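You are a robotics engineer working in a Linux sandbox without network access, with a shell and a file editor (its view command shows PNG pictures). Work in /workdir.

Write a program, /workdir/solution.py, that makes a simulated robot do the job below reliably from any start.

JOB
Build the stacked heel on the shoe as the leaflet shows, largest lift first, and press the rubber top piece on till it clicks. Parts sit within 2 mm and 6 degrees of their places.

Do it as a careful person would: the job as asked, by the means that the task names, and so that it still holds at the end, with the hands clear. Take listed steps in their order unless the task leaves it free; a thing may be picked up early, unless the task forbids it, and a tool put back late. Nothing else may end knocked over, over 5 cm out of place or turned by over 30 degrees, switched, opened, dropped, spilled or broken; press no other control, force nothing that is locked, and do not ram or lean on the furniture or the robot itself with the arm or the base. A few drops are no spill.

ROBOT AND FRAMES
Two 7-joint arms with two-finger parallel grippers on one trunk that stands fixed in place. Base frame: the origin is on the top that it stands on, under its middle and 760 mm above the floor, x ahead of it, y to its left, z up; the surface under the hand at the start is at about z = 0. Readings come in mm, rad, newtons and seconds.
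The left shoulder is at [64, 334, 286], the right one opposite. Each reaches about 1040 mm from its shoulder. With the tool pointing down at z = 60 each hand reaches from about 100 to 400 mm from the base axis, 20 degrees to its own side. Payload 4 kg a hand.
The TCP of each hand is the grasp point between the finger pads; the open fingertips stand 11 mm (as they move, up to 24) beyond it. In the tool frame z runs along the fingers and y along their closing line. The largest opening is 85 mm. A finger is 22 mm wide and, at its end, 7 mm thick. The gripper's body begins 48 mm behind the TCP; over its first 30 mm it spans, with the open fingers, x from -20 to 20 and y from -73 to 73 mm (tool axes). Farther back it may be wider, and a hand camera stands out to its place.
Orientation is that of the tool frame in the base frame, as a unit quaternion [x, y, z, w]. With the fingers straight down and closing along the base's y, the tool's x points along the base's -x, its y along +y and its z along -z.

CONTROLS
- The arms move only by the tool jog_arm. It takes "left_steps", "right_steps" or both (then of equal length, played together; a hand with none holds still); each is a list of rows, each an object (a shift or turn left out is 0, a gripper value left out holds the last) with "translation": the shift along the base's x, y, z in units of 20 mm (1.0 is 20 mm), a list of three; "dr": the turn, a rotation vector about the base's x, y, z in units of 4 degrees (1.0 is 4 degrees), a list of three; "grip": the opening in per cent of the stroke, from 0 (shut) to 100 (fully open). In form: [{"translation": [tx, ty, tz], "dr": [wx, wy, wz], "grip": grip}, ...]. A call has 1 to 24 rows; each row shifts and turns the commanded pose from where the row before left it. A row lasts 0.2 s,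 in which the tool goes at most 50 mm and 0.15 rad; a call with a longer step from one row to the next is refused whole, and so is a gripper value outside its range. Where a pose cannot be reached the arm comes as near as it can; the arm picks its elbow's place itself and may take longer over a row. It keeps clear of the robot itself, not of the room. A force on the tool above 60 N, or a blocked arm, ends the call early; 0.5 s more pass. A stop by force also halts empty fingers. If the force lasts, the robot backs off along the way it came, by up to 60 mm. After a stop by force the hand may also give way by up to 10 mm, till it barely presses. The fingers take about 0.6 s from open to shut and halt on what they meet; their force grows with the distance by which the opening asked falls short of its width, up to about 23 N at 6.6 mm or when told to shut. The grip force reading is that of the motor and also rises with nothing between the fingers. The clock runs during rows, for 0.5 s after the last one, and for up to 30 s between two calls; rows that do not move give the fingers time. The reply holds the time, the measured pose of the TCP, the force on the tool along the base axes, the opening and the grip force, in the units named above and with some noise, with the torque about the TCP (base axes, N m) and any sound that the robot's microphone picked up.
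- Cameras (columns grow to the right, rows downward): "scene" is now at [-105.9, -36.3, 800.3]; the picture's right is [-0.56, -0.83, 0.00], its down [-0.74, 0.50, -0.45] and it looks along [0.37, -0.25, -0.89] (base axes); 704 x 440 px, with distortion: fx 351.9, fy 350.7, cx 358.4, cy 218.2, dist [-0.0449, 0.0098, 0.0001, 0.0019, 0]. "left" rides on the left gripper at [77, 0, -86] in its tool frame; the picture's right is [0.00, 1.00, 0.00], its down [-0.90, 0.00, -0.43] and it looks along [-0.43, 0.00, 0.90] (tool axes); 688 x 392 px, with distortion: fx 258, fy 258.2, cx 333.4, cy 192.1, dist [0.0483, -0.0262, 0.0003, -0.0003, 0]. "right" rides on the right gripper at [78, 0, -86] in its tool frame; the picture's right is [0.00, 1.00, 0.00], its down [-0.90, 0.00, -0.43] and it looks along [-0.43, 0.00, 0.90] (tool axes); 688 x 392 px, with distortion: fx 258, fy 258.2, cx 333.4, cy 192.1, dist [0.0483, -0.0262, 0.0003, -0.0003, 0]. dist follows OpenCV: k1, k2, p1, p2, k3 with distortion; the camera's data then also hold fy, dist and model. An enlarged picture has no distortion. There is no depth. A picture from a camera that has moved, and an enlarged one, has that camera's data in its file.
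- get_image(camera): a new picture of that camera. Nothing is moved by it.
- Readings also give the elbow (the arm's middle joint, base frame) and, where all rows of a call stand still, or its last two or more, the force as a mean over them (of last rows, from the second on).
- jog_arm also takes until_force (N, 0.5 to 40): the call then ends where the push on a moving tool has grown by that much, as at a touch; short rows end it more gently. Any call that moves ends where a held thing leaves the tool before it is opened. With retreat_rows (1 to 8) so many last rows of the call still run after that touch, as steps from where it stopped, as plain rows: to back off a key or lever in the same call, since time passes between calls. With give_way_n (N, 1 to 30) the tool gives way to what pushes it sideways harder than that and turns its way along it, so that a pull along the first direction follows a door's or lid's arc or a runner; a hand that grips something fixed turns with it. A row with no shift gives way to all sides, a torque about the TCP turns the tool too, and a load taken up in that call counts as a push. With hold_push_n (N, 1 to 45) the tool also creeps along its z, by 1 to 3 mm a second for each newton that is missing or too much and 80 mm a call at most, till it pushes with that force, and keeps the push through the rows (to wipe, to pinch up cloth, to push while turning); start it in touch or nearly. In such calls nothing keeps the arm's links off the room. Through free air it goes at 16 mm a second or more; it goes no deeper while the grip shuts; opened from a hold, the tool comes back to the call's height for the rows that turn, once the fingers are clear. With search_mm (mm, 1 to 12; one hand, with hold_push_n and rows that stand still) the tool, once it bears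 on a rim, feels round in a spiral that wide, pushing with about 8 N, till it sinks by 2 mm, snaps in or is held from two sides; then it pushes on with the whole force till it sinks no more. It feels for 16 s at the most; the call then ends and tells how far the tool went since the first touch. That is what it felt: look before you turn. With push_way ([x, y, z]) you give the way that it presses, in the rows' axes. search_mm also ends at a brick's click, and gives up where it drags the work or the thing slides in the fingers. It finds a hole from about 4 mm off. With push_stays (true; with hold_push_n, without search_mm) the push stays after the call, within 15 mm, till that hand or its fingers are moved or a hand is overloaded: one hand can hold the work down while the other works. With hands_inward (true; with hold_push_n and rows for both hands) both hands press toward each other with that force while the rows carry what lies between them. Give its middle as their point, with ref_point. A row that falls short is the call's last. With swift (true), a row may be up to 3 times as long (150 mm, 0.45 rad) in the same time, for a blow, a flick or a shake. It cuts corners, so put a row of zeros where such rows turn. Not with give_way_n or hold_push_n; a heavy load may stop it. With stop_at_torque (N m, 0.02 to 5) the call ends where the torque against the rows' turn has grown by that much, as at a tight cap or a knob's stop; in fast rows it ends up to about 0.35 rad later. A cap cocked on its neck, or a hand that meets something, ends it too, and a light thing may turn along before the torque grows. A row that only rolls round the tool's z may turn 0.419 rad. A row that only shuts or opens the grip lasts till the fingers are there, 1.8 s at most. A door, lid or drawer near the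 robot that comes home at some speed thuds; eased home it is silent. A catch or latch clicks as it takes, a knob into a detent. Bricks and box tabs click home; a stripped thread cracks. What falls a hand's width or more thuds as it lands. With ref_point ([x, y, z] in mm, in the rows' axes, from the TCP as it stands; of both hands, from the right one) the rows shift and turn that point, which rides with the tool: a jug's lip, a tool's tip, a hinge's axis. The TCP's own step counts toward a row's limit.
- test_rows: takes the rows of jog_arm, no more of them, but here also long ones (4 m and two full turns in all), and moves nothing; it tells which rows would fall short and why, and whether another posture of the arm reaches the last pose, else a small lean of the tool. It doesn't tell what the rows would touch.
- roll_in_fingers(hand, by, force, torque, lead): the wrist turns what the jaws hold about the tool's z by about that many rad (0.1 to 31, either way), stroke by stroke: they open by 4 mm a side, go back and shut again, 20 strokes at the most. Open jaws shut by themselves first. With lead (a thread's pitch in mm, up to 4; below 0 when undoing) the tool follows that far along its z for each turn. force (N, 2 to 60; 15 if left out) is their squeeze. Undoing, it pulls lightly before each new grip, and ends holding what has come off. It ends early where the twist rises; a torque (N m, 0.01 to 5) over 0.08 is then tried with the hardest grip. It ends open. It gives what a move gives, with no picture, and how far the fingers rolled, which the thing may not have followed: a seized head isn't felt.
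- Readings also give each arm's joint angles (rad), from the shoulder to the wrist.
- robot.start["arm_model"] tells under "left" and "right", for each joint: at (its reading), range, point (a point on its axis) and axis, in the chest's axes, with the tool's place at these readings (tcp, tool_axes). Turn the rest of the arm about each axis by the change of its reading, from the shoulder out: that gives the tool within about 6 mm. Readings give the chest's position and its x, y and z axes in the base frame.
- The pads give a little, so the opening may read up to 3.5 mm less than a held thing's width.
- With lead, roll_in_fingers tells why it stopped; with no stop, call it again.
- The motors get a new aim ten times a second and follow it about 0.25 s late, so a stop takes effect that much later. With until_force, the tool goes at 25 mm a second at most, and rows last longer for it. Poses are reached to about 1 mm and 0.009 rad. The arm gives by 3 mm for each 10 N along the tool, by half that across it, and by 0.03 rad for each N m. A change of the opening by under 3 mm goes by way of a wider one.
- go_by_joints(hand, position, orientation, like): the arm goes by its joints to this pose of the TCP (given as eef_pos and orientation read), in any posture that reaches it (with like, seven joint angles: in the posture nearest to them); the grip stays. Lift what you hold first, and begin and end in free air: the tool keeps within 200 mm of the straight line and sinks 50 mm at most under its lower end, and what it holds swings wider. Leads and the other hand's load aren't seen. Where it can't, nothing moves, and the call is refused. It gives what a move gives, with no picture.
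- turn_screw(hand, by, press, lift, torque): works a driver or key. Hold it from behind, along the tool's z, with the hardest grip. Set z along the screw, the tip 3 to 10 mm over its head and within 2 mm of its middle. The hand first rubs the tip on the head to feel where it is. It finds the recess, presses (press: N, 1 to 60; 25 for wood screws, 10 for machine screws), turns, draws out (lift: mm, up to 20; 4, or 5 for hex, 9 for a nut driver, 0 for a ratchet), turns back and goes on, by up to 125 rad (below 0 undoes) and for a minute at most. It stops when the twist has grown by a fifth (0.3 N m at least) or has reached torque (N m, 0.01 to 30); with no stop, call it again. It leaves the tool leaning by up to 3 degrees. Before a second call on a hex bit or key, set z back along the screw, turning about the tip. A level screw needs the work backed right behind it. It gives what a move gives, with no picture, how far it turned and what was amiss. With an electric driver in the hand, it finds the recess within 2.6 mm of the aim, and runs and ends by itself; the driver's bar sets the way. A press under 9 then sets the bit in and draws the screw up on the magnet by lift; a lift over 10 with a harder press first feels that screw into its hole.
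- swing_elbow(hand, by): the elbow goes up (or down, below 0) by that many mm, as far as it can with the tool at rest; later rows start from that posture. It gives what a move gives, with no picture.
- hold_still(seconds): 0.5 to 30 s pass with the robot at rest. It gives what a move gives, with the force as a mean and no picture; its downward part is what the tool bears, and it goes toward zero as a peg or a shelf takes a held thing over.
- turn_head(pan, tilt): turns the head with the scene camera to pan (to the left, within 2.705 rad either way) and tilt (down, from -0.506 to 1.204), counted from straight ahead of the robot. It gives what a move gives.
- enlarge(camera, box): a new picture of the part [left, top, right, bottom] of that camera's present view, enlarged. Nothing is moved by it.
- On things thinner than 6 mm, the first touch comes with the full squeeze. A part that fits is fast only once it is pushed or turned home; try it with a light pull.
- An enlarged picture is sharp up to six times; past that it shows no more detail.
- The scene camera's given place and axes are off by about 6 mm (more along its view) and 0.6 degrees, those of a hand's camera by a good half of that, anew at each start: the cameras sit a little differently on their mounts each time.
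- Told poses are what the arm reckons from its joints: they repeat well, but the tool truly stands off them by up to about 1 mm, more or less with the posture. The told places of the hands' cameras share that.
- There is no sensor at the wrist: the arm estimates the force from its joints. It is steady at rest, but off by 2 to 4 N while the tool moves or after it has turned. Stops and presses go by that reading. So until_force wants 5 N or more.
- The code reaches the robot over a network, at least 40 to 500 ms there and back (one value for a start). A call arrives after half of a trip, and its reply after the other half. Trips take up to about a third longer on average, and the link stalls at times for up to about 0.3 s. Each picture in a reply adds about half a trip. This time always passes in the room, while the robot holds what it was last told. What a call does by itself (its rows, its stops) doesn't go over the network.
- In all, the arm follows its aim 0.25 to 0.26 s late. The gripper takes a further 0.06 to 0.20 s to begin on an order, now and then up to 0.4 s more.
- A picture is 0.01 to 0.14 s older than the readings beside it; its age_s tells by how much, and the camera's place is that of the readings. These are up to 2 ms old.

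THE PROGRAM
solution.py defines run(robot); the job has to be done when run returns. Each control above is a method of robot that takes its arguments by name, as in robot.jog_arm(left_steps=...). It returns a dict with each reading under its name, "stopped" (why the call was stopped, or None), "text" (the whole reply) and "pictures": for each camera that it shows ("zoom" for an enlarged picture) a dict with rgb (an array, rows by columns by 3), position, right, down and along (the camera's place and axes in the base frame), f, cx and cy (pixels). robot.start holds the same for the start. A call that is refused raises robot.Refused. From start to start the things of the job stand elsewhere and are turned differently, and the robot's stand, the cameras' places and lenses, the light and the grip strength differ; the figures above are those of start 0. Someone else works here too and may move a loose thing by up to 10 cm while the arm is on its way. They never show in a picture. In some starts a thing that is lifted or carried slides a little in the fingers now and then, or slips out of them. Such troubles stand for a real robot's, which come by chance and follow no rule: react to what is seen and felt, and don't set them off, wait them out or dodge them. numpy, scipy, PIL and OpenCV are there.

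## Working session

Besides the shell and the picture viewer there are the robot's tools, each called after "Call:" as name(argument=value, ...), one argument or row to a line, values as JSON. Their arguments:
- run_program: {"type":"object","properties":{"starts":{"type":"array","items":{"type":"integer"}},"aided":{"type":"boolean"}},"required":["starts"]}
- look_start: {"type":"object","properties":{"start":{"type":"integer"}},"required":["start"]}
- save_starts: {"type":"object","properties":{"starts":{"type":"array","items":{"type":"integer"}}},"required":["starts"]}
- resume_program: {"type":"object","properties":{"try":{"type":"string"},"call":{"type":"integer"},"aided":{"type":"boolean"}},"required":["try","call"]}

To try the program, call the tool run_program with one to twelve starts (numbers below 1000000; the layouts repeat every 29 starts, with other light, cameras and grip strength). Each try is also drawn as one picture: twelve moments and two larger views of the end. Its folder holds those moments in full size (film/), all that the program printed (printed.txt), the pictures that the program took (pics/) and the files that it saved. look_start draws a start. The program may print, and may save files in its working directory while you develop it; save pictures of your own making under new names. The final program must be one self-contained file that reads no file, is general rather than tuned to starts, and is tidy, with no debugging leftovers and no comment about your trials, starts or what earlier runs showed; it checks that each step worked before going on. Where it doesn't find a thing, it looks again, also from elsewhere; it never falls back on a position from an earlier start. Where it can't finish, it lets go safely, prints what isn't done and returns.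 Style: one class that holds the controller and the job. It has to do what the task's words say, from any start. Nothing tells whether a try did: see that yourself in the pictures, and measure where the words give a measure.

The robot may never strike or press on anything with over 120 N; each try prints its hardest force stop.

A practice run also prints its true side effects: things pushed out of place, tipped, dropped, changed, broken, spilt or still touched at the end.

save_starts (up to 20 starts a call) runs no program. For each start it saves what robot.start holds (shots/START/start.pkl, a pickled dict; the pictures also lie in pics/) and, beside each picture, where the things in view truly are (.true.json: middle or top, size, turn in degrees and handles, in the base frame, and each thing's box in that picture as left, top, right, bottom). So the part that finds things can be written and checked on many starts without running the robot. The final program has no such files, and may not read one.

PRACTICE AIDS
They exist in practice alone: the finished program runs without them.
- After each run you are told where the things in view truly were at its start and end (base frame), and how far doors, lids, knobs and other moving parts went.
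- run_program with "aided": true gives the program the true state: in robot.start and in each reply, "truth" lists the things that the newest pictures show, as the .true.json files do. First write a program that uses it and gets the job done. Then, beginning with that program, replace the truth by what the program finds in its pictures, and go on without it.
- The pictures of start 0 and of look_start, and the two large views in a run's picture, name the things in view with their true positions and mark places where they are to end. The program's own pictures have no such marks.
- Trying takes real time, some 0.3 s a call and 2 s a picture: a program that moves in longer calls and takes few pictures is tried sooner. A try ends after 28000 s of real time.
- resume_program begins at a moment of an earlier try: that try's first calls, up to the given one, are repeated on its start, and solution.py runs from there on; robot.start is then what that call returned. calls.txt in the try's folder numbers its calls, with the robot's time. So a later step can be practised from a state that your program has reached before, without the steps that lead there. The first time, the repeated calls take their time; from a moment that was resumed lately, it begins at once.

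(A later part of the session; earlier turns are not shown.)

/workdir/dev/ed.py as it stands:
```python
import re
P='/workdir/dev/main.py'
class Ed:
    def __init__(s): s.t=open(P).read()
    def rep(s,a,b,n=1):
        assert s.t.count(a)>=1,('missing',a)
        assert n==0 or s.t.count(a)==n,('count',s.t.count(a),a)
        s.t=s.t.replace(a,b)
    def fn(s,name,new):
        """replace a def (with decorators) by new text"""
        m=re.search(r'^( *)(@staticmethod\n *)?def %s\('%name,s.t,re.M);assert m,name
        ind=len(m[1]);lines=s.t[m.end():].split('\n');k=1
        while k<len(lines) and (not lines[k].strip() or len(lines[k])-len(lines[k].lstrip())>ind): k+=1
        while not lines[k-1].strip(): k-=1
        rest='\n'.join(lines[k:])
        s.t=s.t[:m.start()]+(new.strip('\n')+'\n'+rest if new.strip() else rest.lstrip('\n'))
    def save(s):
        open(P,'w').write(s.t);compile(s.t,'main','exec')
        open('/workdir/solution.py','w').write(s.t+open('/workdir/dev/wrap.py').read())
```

Call:
run_program(
  starts=[106,110,111,112,113,114,115,116,117,118,119,120],
)

```text
start 106: the program ran to its end; ended at 362 s after 218 calls; force stops 0; side effects: none; picture: runs/018_start106/film.png
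truly, at the start (base frame, mm): large brown heel lift middle [202.0, -176.0, 23.0], turned -108.0 degrees; large beige heel lift middle [134.0, -616.0, 23.0], turned -71.0 degrees; large red heel lift middle [231.0, -91.0, 23.0], turned -108.0 degrees; small brown heel lift middle [77.0, -446.0, 23.0], turned -71.0 degrees; small beige heel lift middle [178.0, -263.0, 23.0], turned -108.0 degrees; small red heel lift middle [108.0, -530.0, 23.0], turned -71.0 degrees; rubber top piece middle [332.0, -612.0, 24.0], turned -127.0 degrees; leaflet middle [504.0, -210.0, 133.0], turned -95.0 degrees; lift board middle [106.0, -531.0, 10.0], turned -71.0 degrees; top piece block middle [331.0, -611.0, 10.0], turned -127.0 degrees
truly, at the end (base frame, mm): large brown heel lift middle [170.0, -380.0, 81.0], turned -90.0 degrees; large beige heel lift middle [171.0, -380.0, 87.0], turned -90.0 degrees; large red heel lift middle [172.0, -380.0, 93.0], turned -90.0 degrees; small brown heel lift middle [173.0, -380.0, 99.0], turned -91.0 degrees; small beige heel lift middle [174.0, -380.0, 105.0], turned -90.0 degrees; small red heel lift middle [175.0, -380.0, 111.0], turned -90.0 degrees; rubber top piece middle [176.0, -380.0, 118.0], turned -90.0 degrees; lift board middle [106.0, -531.0, 10.0], turned -71.0 degrees; lift board middle [204.0, -177.0, 10.0], turned -108.0 degrees; felt pad middle [265.0, 335.0, 24.0], turned -90.0 degrees; tension disc middle [265.0, 405.0, 24.0], turned -90.0 degrees; top piece block middle [331.0, -611.0, 10.0], turned -127.0 degrees; tension spring middle [195.0, 335.0, 33.0], turned -90.0 degrees; thumb nut middle [230.0, 250.0, 8.0], turned -90.0 degrees; leaflet middle [469.0, 580.0, 133.0], turned -90.0 degrees; leaflet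 middle [504.0, -210.0, 133.0], turned -95.0 degrees
The heel is built.

start 110: the program ran to its end; ended at 336 s after 224 calls; force stops 0; side effects: none; picture: runs/018_start110/film.png
truly, at the start (base frame, mm): large brown heel lift middle [205.0, -149.0, 23.0], turned -90.0 degrees; large beige heel lift middle [230.0, -668.0, 23.0], turned -84.0 degrees; large red heel lift middle [207.0, -59.0, 23.0], turned -90.0 degrees; small brown heel lift middle [214.0, -489.0, 23.0], turned -84.0 degrees; small beige heel lift middle [210.0, -239.0, 23.0], turned -90.0 degrees; small red heel lift middle [225.0, -578.0, 23.0], turned -84.0 degrees; rubber top piece middle [445.0, -582.0, 24.0], turned -81.0 degrees; leaflet middle [407.0, -27.0, 133.0], turned -91.0 degrees; top piece block middle [444.0, -582.0, 10.0], turned -81.0 degrees; lift board middle [223.0, -579.0, 10.0], turned -84.0 degrees
truly, at the end (base frame, mm): large brown heel lift middle [220.0, -380.0, 81.0], turned -90.0 degrees; large beige heel lift middle [221.0, -380.0, 87.0], turned -91.0 degrees; large red heel lift middle [222.0, -380.0, 93.0], turned -90.0 degrees; small brown heel lift middle [223.0, -380.0, 99.0], turned -90.0 degrees; small beige heel lift middle [224.0, -380.0, 105.0], turned -91.0 degrees; small red heel lift middle [225.0, -380.0, 111.0], turned -91.0 degrees; rubber top piece middle [226.0, -380.0, 118.0], turned -90.0 degrees; lift board middle [223.0, -579.0, 10.0], turned -84.0 degrees; felt pad middle [315.0, 335.0, 24.0], turned -90.0 degrees; lift board middle [208.0, -149.0, 10.0], turned -90.0 degrees; tension disc middle [315.0, 405.0, 24.0], turned -90.0 degrees; tension spring middle [245.0, 335.0, 33.0], turned -90.0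 degrees; thumb nut middle [280.0, 250.0, 8.0], turned -90.0 degrees; peg board middle [280.0, 370.0, 14.0], turned -90.0 degrees; tension disc middle [245.0, 405.0, 24.0], turned -90.0 degrees; leaflet middle [407.0, -27.0, 133.0], turned -91.0 degrees
The heel is built.

start 111: the program ran to its end; ended at 354 s after 196 calls; force stops 0; side effects: none; picture: runs/018_start111/film.png
truly, at the start (base frame, mm): large brown heel lift middle [203.0, -98.0, 23.0], turned -63.0 degrees; large beige heel lift middle [209.0, -606.0, 23.0], turned -90.0 degrees; large red heel lift middle [164.0, -17.0, 23.0], turned -63.0 degrees; small brown heel lift middle [211.0, -426.0, 23.0], turned -90.0 degrees; small beige heel lift middle [246.0, -177.0, 23.0], turned -63.0 degrees; small red heel lift middle [213.0, -516.0, 23.0], turned -90.0 degrees; rubber top piece middle [357.0, -508.0, 24.0], turned -65.0 degrees; leaflet middle [465.0, -39.0, 133.0], turned -105.0 degrees; top piece block middle [356.0, -508.0, 10.0], turned -65.0 degrees; lift board middle [210.0, -516.0, 10.0], turned -90.0 degrees
truly, at the end (base frame, mm): large brown heel lift middle [220.0, -330.0, 81.0], turned -90.0 degrees; large beige heel lift middle [221.0, -330.0, 87.0], turned -90.0 degrees; large red heel lift middle [222.0, -330.0, 93.0], turned -90.0 degrees; small brown heel lift middle [223.0, -330.0, 99.0], turned -91.0 degrees; small beige heel lift middle [224.0, -330.0, 105.0], turned -89.0 degrees; small red heel lift middle [225.0, -330.0, 111.0], turned -89.0 degrees; rubber top piece middle [226.0, -330.0, 118.0], turned -90.0 degrees; lift board middle [210.0, -516.0, 10.0], turned -90.0 degrees; top piece block middle [356.0, -508.0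, 10.0], turned -65.0 degrees; felt pad middle [315.0, 385.0, 24.0], turned -90.0 degrees; lift board middle [205.0, -97.0, 10.0], turned -63.0 degrees; thumb nut middle [280.0, 300.0, 8.0], turned -90.0 degrees; tension spring middle [245.0, 385.0, 33.0], turned -90.0 degrees; tension disc middle [315.0, 455.0, 24.0], turned -90.0 degrees; peg board middle [280.0, 420.0, 14.0], turned -90.0 degrees; tension disc middle [245.0, 455.0, 24.0], turned -90.0 degrees
The heel is built.

start 112: the program ran to its end; ended at 345 s after 201 calls; force stops 0; side effects: none; picture: runs/018_start112/film.png
truly, at the start (base frame, mm): large brown heel lift middle [203.0, -317.0, 23.0], turned -81.0 degrees; large beige heel lift middle [134.0, -824.0, 23.0], turned -113.0 degrees; large red heel lift middle [191.0, -227.0, 23.0], turned -81.0 degrees; small brown heel lift middle [206.0, -659.0, 23.0], turned -113.0 degrees; small beige heel lift middle [220.0, -405.0, 23.0], turned -81.0 degrees; small red heel lift middle [172.0, -743.0, 23.0], turned -113.0 degrees; rubber top piece middle [391.0, -697.0, 24.0], turned -111.0 degrees; leaflet middle [518.0, -270.0, 133.0], turned -104.0 degrees; lift board middle [170.0, -742.0, 10.0], turned -113.0 degrees; thumb nut middle [280.0, 100.0, 8.0], turned -90.0 degrees; felt pad middle [315.0, 185.0, 24.0], turned -90.0 degrees; tension spring middle [245.0, 185.0, 33.0], turned -90.0 degrees
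truly, at the end (base frame, mm): large brown heel lift middle [220.0, -530.0, 81.0], turned -90.0 degrees; large beige heel lift middle [221.0, -530.0, 87.0], turned -90.0 degrees; large red heel lift middle [222.0, -530.0, 93.0], turned -90.0 degrees; small brown heel lift middle [223.0, -530.0, 99.0], turned -90.0 degrees; small beige heel lift middle [224.0, -530.0, 105.0], turned -90.0 degrees; small red heel lift middle [225.0, -530.0, 111.0], turned -90.0 degrees; rubber top piece middle [226.0, -530.0, 118.0], turned -91.0 degrees; leaflet middle [519.0, 430.0, 133.0], turned -90.0 degrees; tension disc middle [315.0, 255.0, 24.0], turned -90.0 degrees; lift board middle [206.0, -316.0, 10.0], turned -81.0 degrees; lift board middle [170.0, -742.0, 10.0], turned -113.0 degrees; felt pad middle [315.0, 185.0, 24.0], turned -90.0 degrees; top piece block middle [390.0, -695.0, 10.0], turned -110.0 degrees; tension spring middle [245.0, 185.0, 33.0], turned -90.0 degrees; peg board middle [280.0, 220.0, 14.0], turned -90.0 degrees
The heel is built.

start 113: the program ran to its end; ended at 346 s after 205 calls; force stops 0; side effects: none; picture: runs/018_start113/film.png
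truly, at the start (base frame, mm): large brown heel lift middle [185.0, -211.0, 23.0], turned -107.0 degrees; large beige heel lift middle [170.0, -713.0, 23.0], turned -99.0 degrees; large red heel lift middle [213.0, -125.0, 23.0], turned -107.0 degrees; small brown heel lift middle [201.0, -535.0, 23.0], turned -99.0 degrees; small beige heel lift middle [163.0, -298.0, 23.0], turned -107.0 degrees; small red heel lift middle [188.0, -625.0, 23.0], turned -99.0 degrees; rubber top piece middle [313.0, -584.0, 24.0], turned -115.0 degrees; leaflet middle [445.0, -155.0, 133.0], turned -90.0 degrees; lift board middle [186.0, -624.0, 10.0], turned -99.0 degrees; top piece block middle [312.0, -583.0, 10.0], turned -115.0 degrees
truly, at the end (base frame, mm): large brown heel lift middle [220.0, -430.0, 81.0], turned -90.0 degrees; large beige heel lift middle [221.0, -430.0, 87.0], turned -90.0 degrees; large red heel lift middle [222.0, -430.0, 93.0], turned -91.0 degrees; small brown heel lift middle [223.0, -430.0, 99.0], turned -91.0 degrees; small beige heel lift middle [224.0, -430.0, 105.0], turned -90.0 degrees; small red heel lift middle [225.0, -430.0, 111.0], turned -90.0 degrees; rubber top piece middle [226.0, -430.0, 118.0], turned -90.0 degrees; top piece block middle [312.0, -582.0, 10.0], turned -115.0 degrees; lift board middle [186.0, -624.0, 10.0], turned -99.0 degrees; felt pad middle [315.0, 285.0, 24.0], turned -90.0 degrees; lift board middle [188.0, -212.0, 10.0], turned -107.0 degrees; tension disc middle [315.0, 355.0, 24.0], turned -90.0 degrees; tension spring middle [245.0, 285.0, 33.0], turned -90.0 degrees; leaflet middle [519.0, 530.0, 133.0], turned -90.0 degrees; peg board middle [280.0, 320.0, 14.0], turned -90.0 degrees; tension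 disc middle [245.0, 355.0, 24.0], turned -90.0 degrees
The heel is built.

start 114: the program ran to its end; ended at 327 s after 202 calls; force stops 0; side effects: none; picture: runs/018_start114/film.png
truly, at the start (base frame, mm): large brown heel lift middle [133.0, -133.0, 23.0], turned -109.0 degrees; large beige heel lift middle [198.0, -611.0, 23.0], turned -94.0 degrees; large red heel lift middle [164.0, -49.0, 23.0], turned -109.0 degrees; small brown heel lift middle [214.0, -432.0, 23.0], turned -94.0 degrees; small beige heel lift middle [107.0, -219.0, 23.0], turned -109.0 degrees; small red heel lift middle [209.0, -521.0, 23.0], turned -94.0 degrees; rubber top piece middle [347.0, -512.0, 24.0], turned -87.0 degrees; leaflet middle [403.0, -7.0, 133.0], turned -88.0 degrees; lift board middle [207.0, -521.0, 10.0], turned -94.0 degrees; lift board middle [135.0, -134.0, 10.0], turned -109.0 degrees; top piece block middle [345.0, -512.0, 10.0], turned -87.0 degrees
truly, at the end (base frame, mm): large brown heel lift middle [220.0, -330.0, 81.0], turned -90.0 degrees; large beige heel lift middle [221.0, -330.0, 87.0], turned -90.0 degrees; large red heel lift middle [222.0, -330.0, 93.0], turned -90.0 degrees; small brown heel lift middle [223.0, -330.0, 99.0], turned -90.0 degrees; small beige heel lift middle [224.0, -330.0, 105.0], turned -90.0 degrees; small red heel lift middle [225.0, -330.0, 111.0], turned -91.0 degrees; rubber top piece middle [226.0, -330.0, 118.0], turned -89.0 degrees; lift board middle [207.0, -521.0, 10.0], turned -94.0 degrees; lift board middle [135.0, -134.0, 10.0], turned -109.0 degrees; top piece block middle [345.0, -511.0, 10.0], turned -87.0 degrees; felt pad middle [315.0, 385.0, 24.0],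 turned -90.0 degrees; thumb nut middle [280.0, 300.0, 8.0], turned -90.0 degrees; tension spring middle [245.0, 385.0, 33.0], turned -90.0 degrees; tension disc middle [315.0, 455.0, 24.0], turned -90.0 degrees; leaflet middle [403.0, -7.0, 133.0], turned -88.0 degrees; peg board middle [280.0, 420.0, 14.0], turned -90.0 degrees
The heel is built.

start 115: the program ran to its end; ended at 363 s after 205 calls; force stops 0; side effects: none; picture: runs/018_start115/film.png
truly, at the start (base frame, mm): large brown heel lift middle [162.0, -106.0, 23.0], turned -69.0 degrees; large beige heel lift middle [166.0, -637.0, 23.0], turned -80.0 degrees; large red heel lift middle [132.0, -22.0, 23.0], turned -69.0 degrees; small brown heel lift middle [136.0, -460.0, 23.0], turned -80.0 degrees; small beige heel lift middle [198.0, -189.0, 23.0], turned -69.0 degrees; small red heel lift middle [154.0, -548.0, 23.0], turned -80.0 degrees; rubber top piece middle [335.0, -515.0, 24.0], turned -60.0 degrees; leaflet middle [413.0, -4.0, 133.0], turned -91.0 degrees; lift board middle [152.0, -549.0, 10.0], turned -80.0 degrees; lift board middle [165.0, -105.0, 10.0], turned -69.0 degrees
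truly, at the end (base frame, mm): large brown heel lift middle [220.0, -330.0, 81.0], turned -90.0 degrees; large beige heel lift middle [221.0, -330.0, 87.0], turned -90.0 degrees; large red heel lift middle [222.0, -330.0, 93.0], turned -90.0 degrees; small brown heel lift middle [223.0, -330.0, 99.0], turned -90.0 degrees; small beige heel lift middle [224.0, -330.0, 105.0], turned -90.0 degrees; small red heel lift middle [225.0, -330.0, 111.0], turned -90.0 degrees; rubber top piece middle [226.0, -330.0, 118.0], turned -90.0 degrees; top piece block middle [334.0, -515.0, 10.0], turned -60.0 degrees; lift board middle [152.0, -549.0, 10.0], turned -80.0 degrees; lift board middle [165.0, -105.0, 10.0], turned -69.0 degrees; felt pad middle [315.0, 385.0, 24.0], turned -90.0 degrees; thumb nut middle [280.0, 300.0, 8.0], turned -90.0 degrees; tension spring middle [245.0, 385.0, 33.0], turned -90.0 degrees; leaflet middle [413.0, -4.0, 133.0], turned -91.0 degrees; tension disc middle [315.0, 455.0, 24.0], turned -90.0 degrees; peg board middle [280.0, 420.0, 14.0], turned -90.0 degrees
The heel is built.

start 116: the program ran to its end; ended at 353 s after 211 calls; force stops 0; side effects: none; picture: runs/018_start116/film.png
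truly, at the start (base frame, mm): large brown heel lift middle [146.0, -118.0, 23.0], turned -102.0 degrees; large beige heel lift middle [140.0, -604.0, 23.0], turned -115.0 degrees; large red heel lift middle [166.0, -30.0, 23.0], turned -102.0 degrees; small brown heel lift middle [217.0, -442.0, 23.0], turned -115.0 degrees; small beige heel lift middle [131.0, -206.0, 23.0], turned -102.0 degrees; small red heel lift middle [181.0, -524.0, 23.0], turned -115.0 degrees; rubber top piece middle [326.0, -499.0, 24.0], turned -87.0 degrees; leaflet middle [423.0, -57.0, 133.0], turned -98.0 degrees; lift board middle [179.0, -523.0, 10.0], turned -115.0 degrees
truly, at the end (base frame, mm): large brown heel lift middle [220.0, -330.0, 81.0], turned -90.0 degrees; large beige heel lift middle [221.0, -330.0, 87.0], turned -90.0 degrees; large red heel lift middle [222.0, -330.0, 93.0], turned -90.0 degrees; small brown heel lift middle [223.0, -330.0, 99.0], turned -90.0 degrees; small beige heel lift middle [224.0, -330.0, 105.0], turned -90.0 degrees; small red heel lift middle [225.0, -330.0, 111.0], turned -90.0 degrees; rubber top piece middle [226.0, -330.0, 118.0], turned -90.0 degrees; top piece block middle [325.0, -501.0, 10.0], turned -87.0 degrees; lift board middle [179.0, -523.0, 10.0], turned -115.0 degrees; lift board middle [149.0, -118.0, 10.0], turned -102.0 degrees; felt pad middle [315.0, 385.0, 24.0], turned -90.0 degrees; thumb nut middle [280.0, 300.0, 8.0], turned -90.0 degrees; leaflet middle [423.0, -57.0, 133.0], turned -98.0 degrees; tension spring middle [245.0, 385.0, 33.0], turned -90.0 degrees; tension disc middle [315.0, 455.0, 24.0], turned -90.0 degrees; peg board middle [280.0, 420.0, 14.0], turned -90.0 degrees
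The heel is built.

start 117: the program ran to its end; ended at 327 s after 191 calls; force stops 0; side effects: none; picture: runs/018_start117/film.png
truly, at the start (base frame, mm): large brown heel lift middle [180.0, -151.0, 23.0], turned -93.0 degrees; large beige heel lift middle [111.0, -628.0, 23.0], turned -90.0 degrees; large red heel lift middle [187.0, -61.0, 23.0], turned -93.0 degrees; small brown heel lift middle [112.0, -448.0, 23.0], turned -90.0 degrees; small beige heel lift middle [179.0, -241.0, 23.0], turned -93.0 degrees; small red heel lift middle [114.0, -538.0, 23.0], turned -90.0 degrees; rubber top piece middle [249.0, -603.0, 24.0], turned -76.0 degrees; leaflet middle [453.0, -77.0, 133.0], turned -107.0 degrees; lift board middle [112.0, -538.0, 10.0], turned -90.0 degrees; top piece block middle [248.0, -603.0, 10.0], turned -76.0 degrees
truly, at the end (base frame, mm): large brown heel lift middle [220.0, -380.0, 81.0], turned -90.0 degrees; large beige heel lift middle [221.0, -380.0, 87.0], turned -90.0 degrees; large red heel lift middle [222.0, -380.0, 93.0], turned -89.0 degrees; small brown heel lift middle [223.0, -380.0, 99.0], turned -90.0 degrees; small beige heel lift middle [224.0, -380.0, 105.0], turned -90.0 degrees; small red heel lift middle [225.0, -380.0, 111.0], turned -90.0 degrees; rubber top piece middle [226.0, -380.0, 118.0], turned -90.0 degrees; lift board middle [112.0, -538.0, 10.0], turned -90.0 degrees; felt pad middle [315.0, 335.0, 24.0], turned -90.0 degrees; top piece block middle [247.0, -601.0, 10.0], turned -76.0 degrees; lift board middle [183.0, -151.0, 10.0], turned -93.0 degrees; tension disc middle [315.0, 405.0, 24.0], turned -90.0 degrees; tension spring middle [245.0, 335.0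, 33.0], turned -90.0 degrees; thumb nut middle [280.0, 250.0, 8.0], turned -90.0 degrees; peg board middle [280.0, 370.0, 14.0], turned -90.0 degrees; leaflet middle [519.0, 580.0, 133.0], turned -90.0 degrees
The heel is built.

start 118: the program ran to its end; ended at 339 s after 200 calls; force stops 0; side effects: none; picture: runs/018_start118/film.png
truly, at the start (base frame, mm): large brown heel lift middle [217.0, -149.0, 23.0], turned -119.0 degrees; large beige heel lift middle [138.0, -616.0, 23.0], turned -70.0 degrees; large red heel lift middle [262.0, -71.0, 23.0], turned -119.0 degrees; small brown heel lift middle [78.0, -446.0, 23.0], turned -70.0 degrees; small beige heel lift middle [177.0, -230.0, 23.0], turned -119.0 degrees; small red heel lift middle [111.0, -530.0, 23.0], turned -70.0 degrees; rubber top piece middle [391.0, -489.0, 24.0], turned -80.0 degrees; leaflet middle [461.0, -130.0, 133.0], turned -81.0 degrees; lift board middle [109.0, -531.0, 10.0], turned -70.0 degrees
truly, at the end (base frame, mm): large brown heel lift middle [170.0, -380.0, 81.0], turned -90.0 degrees; large beige heel lift middle [172.0, -380.0, 87.0], turned -90.0 degrees; large red heel lift middle [172.0, -380.0, 93.0], turned -90.0 degrees; small brown heel lift middle [173.0, -380.0, 99.0], turned -90.0 degrees; small beige heel lift middle [174.0, -380.0, 105.0], turned -90.0 degrees; small red heel lift middle [175.0, -380.0, 111.0], turned -90.0 degrees; rubber top piece middle [176.0, -380.0, 118.0], turned -90.0 degrees; lift board middle [109.0, -531.0, 10.0], turned -70.0 degrees; lift board middle [220.0, -151.0, 10.0], turned -119.0 degrees; top piece block middle [390.0, -490.0, 10.0], turned -80.0 degrees; felt pad middle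 [265.0, 335.0, 24.0], turned -90.0 degrees; tension disc middle [265.0, 405.0, 24.0], turned -90.0 degrees; tension spring middle [195.0, 335.0, 33.0], turned -90.0 degrees; thumb nut middle [230.0, 250.0, 8.0], turned -90.0 degrees; leaflet middle [469.0, 580.0, 133.0], turned -90.0 degrees; peg board middle [230.0, 370.0, 14.0], turned -90.0 degrees
The heel is built.

start 119: the program ran to its end; ended at 381 s after 200 calls; force stops 0; side effects: none; picture: runs/018_start119/film.png
truly, at the start (base frame, mm): large brown heel lift middle [188.0, -130.0, 23.0], turned -116.0 degrees; large beige heel lift middle [221.0, -608.0, 23.0], turned -58.0 degrees; large red heel lift middle [229.0, -50.0, 23.0], turned -116.0 degrees; small brown heel lift middle [126.0, -455.0, 23.0], turned -58.0 degrees; small beige heel lift middle [152.0, -213.0, 23.0], turned -116.0 degrees; small red heel lift middle [176.0, -530.0, 23.0], turned -58.0 degrees; rubber top piece middle [372.0, -557.0, 24.0], turned -115.0 degrees; leaflet middle [451.0, -55.0, 133.0], turned -100.0 degrees; lift board middle [174.0, -531.0, 10.0], turned -58.0 degrees; lift board middle [191.0, -131.0, 10.0], turned -116.0 degrees
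truly, at the end (base frame, mm): large brown heel lift middle [220.0, -330.0, 81.0], turned -90.0 degrees; large beige heel lift middle [221.0, -330.0, 87.0], turned -90.0 degrees; large red heel lift middle [222.0, -330.0, 93.0], turned -90.0 degrees; small brown heel lift middle [223.0, -330.0, 99.0], turned -90.0 degrees; small beige heel lift middle [224.0, -330.0, 105.0], turned -90.0 degrees; small red heel lift middle [225.0, -330.0, 111.0], turned -90.0 degrees; rubber top piece middle [226.0, -330.0, 118.0], turned -90.0 degrees; lift board middle [191.0, -131.0, 10.0], turned -116.0 degrees; lift board middle [174.0, -531.0, 10.0], turned -58.0 degrees; felt pad middle [315.0, 385.0, 24.0], turned -90.0 degrees; thumb nut middle [280.0, 300.0, 8.0], turned -90.0 degrees; tension spring middle [245.0, 385.0, 33.0], turned -90.0 degrees; top piece block middle [372.0, -555.0, 10.0], turned -115.0 degrees; tension disc middle [315.0, 455.0, 24.0], turned -90.0 degrees; leaflet middle [451.0, -55.0, 133.0], turned -100.0 degrees; peg board middle [280.0, 420.0, 14.0], turned -90.0 degrees
The heel is built.

start 120: the program ran to its end; ended at 321 s after 210 calls; force stops 0; side effects: none; picture: runs/018_start120/film.png
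truly, at the start (base frame, mm): large brown heel lift middle [166.0, -115.0, 23.0], turned -120.0 degrees; large beige heel lift middle [130.0, -632.0, 23.0], turned -95.0 degrees; large red heel lift middle [212.0, -38.0, 23.0], turned -120.0 degrees; small brown heel lift middle [148.0, -453.0, 23.0], turned -95.0 degrees; small beige heel lift middle [124.0, -195.0, 23.0], turned -120.0 degrees; small red heel lift middle [142.0, -543.0, 23.0], turned -95.0 degrees; rubber top piece middle [404.0, -565.0, 24.0], turned -123.0 degrees; leaflet middle [419.0, 17.0, 133.0], turned -89.0 degrees; lift board middle [140.0, -542.0, 10.0], turned -95.0 degrees
truly, at the end (base frame, mm): large brown heel lift middle [220.0, -330.0, 81.0], turned -90.0 degrees; large beige heel lift middle [222.0, -330.0, 87.0], turned -90.0 degrees; large red heel lift middle [222.0, -330.0, 93.0], turned -91.0 degrees; small brown heel lift middle [223.0, -330.0, 99.0], turned -90.0 degrees; small beige heel lift middle [224.0, -330.0, 105.0], turned -90.0 degrees; small red heel lift middle [225.0, -330.0, 111.0], turned -90.0 degrees; rubber top piece middle [226.0, -330.0, 118.0], turned -90.0 degrees; lift board middle [168.0, -117.0, 10.0], turned -120.0 degrees; lift board middle [140.0, -542.0, 10.0], turned -95.0 degrees; felt pad middle [315.0, 385.0, 24.0], turned -90.0 degrees; leaflet middle [419.0, 17.0, 133.0], turned -89.0 degrees; thumb nut middle [280.0, 300.0, 8.0], turned -90.0 degrees; tension spring middle [245.0, 385.0, 33.0], turned -90.0 degrees; tension disc middle [315.0, 455.0, 24.0], turned -90.0 degrees; peg board middle [280.0, 420.0, 14.0], turned -90.0 degrees; top piece block middle [402.0, -565.0, 10.0], turned -123.0 degrees
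The heel is built.
```

View /workdir/runs/018_start113/film.png

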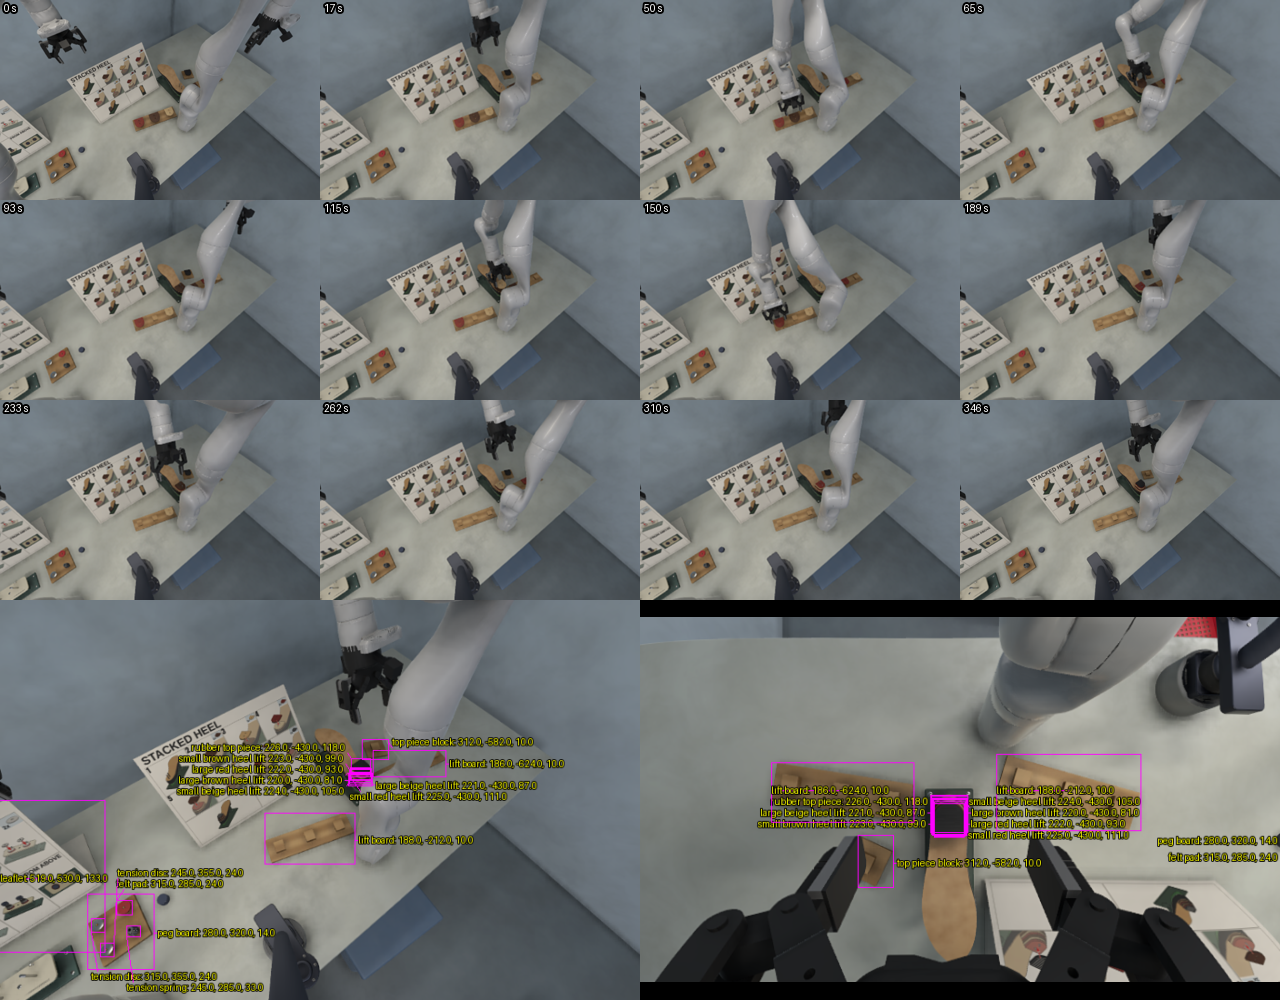

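```bash
cd /workdir; python - <<'EOF'
from PIL import Image, ImageDraw
import glob
M=Image.new('RGB',(1280,600))
for i,d in enumerate(sorted(glob.glob('runs/018_*'))):
    f=sorted(glob.glob(d+'/pics/*_zoom.png'))[-1]
    im=Image.open(f);im.thumbnail((318,198));ImageDraw.Draw(im).text((2,2),d[-3:],fill=(255,255,0));M.paste(im,(i%4*320,i//4*200))
M.save('dev/m2.png')
EOF
grep -l -i snap runs/01[14]*/log.txt | wc -l; ls -d runs/01[14]* | wc -l
```

```text
18
18
```

View /workdir/dev/m2.png

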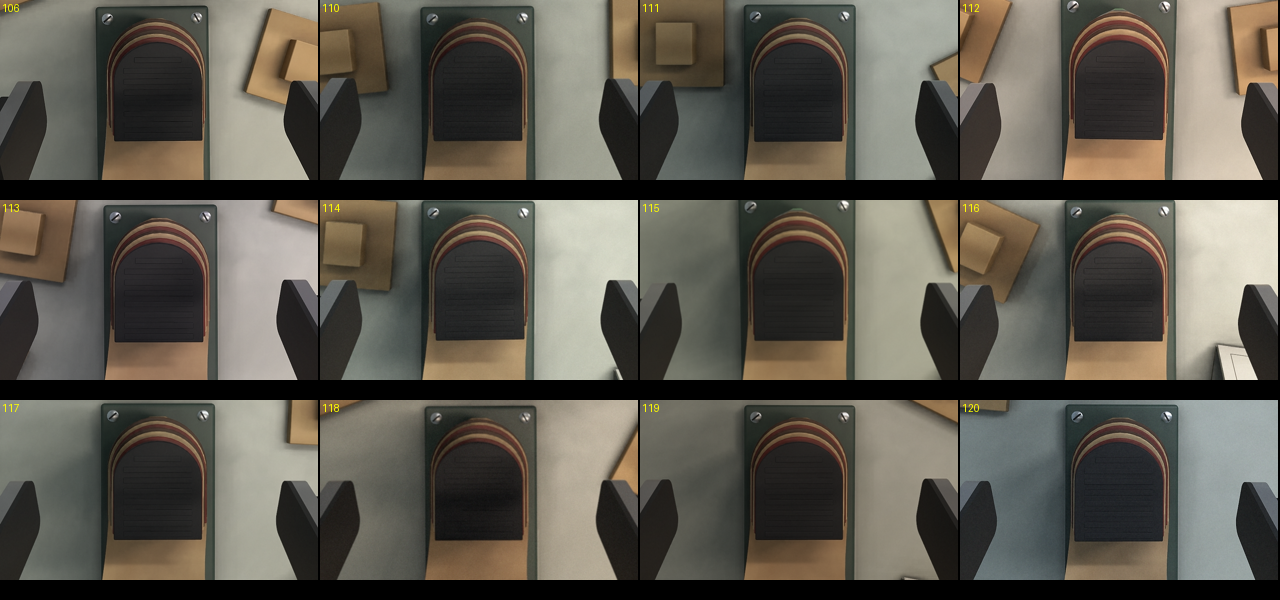

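```bash
cd /workdir/dev; python - <<'EOF'
from ed import Ed
e=Ed()
e.rep('''            print("The heel is built.")
''','''            print("The heel is built;", "the top piece clicked." if self.clicked else "no click was heard.")
''')
e.save()
EOF
awk 'length>110' main.py; cp main.py ../solution.py
```

```text
(no output)
```

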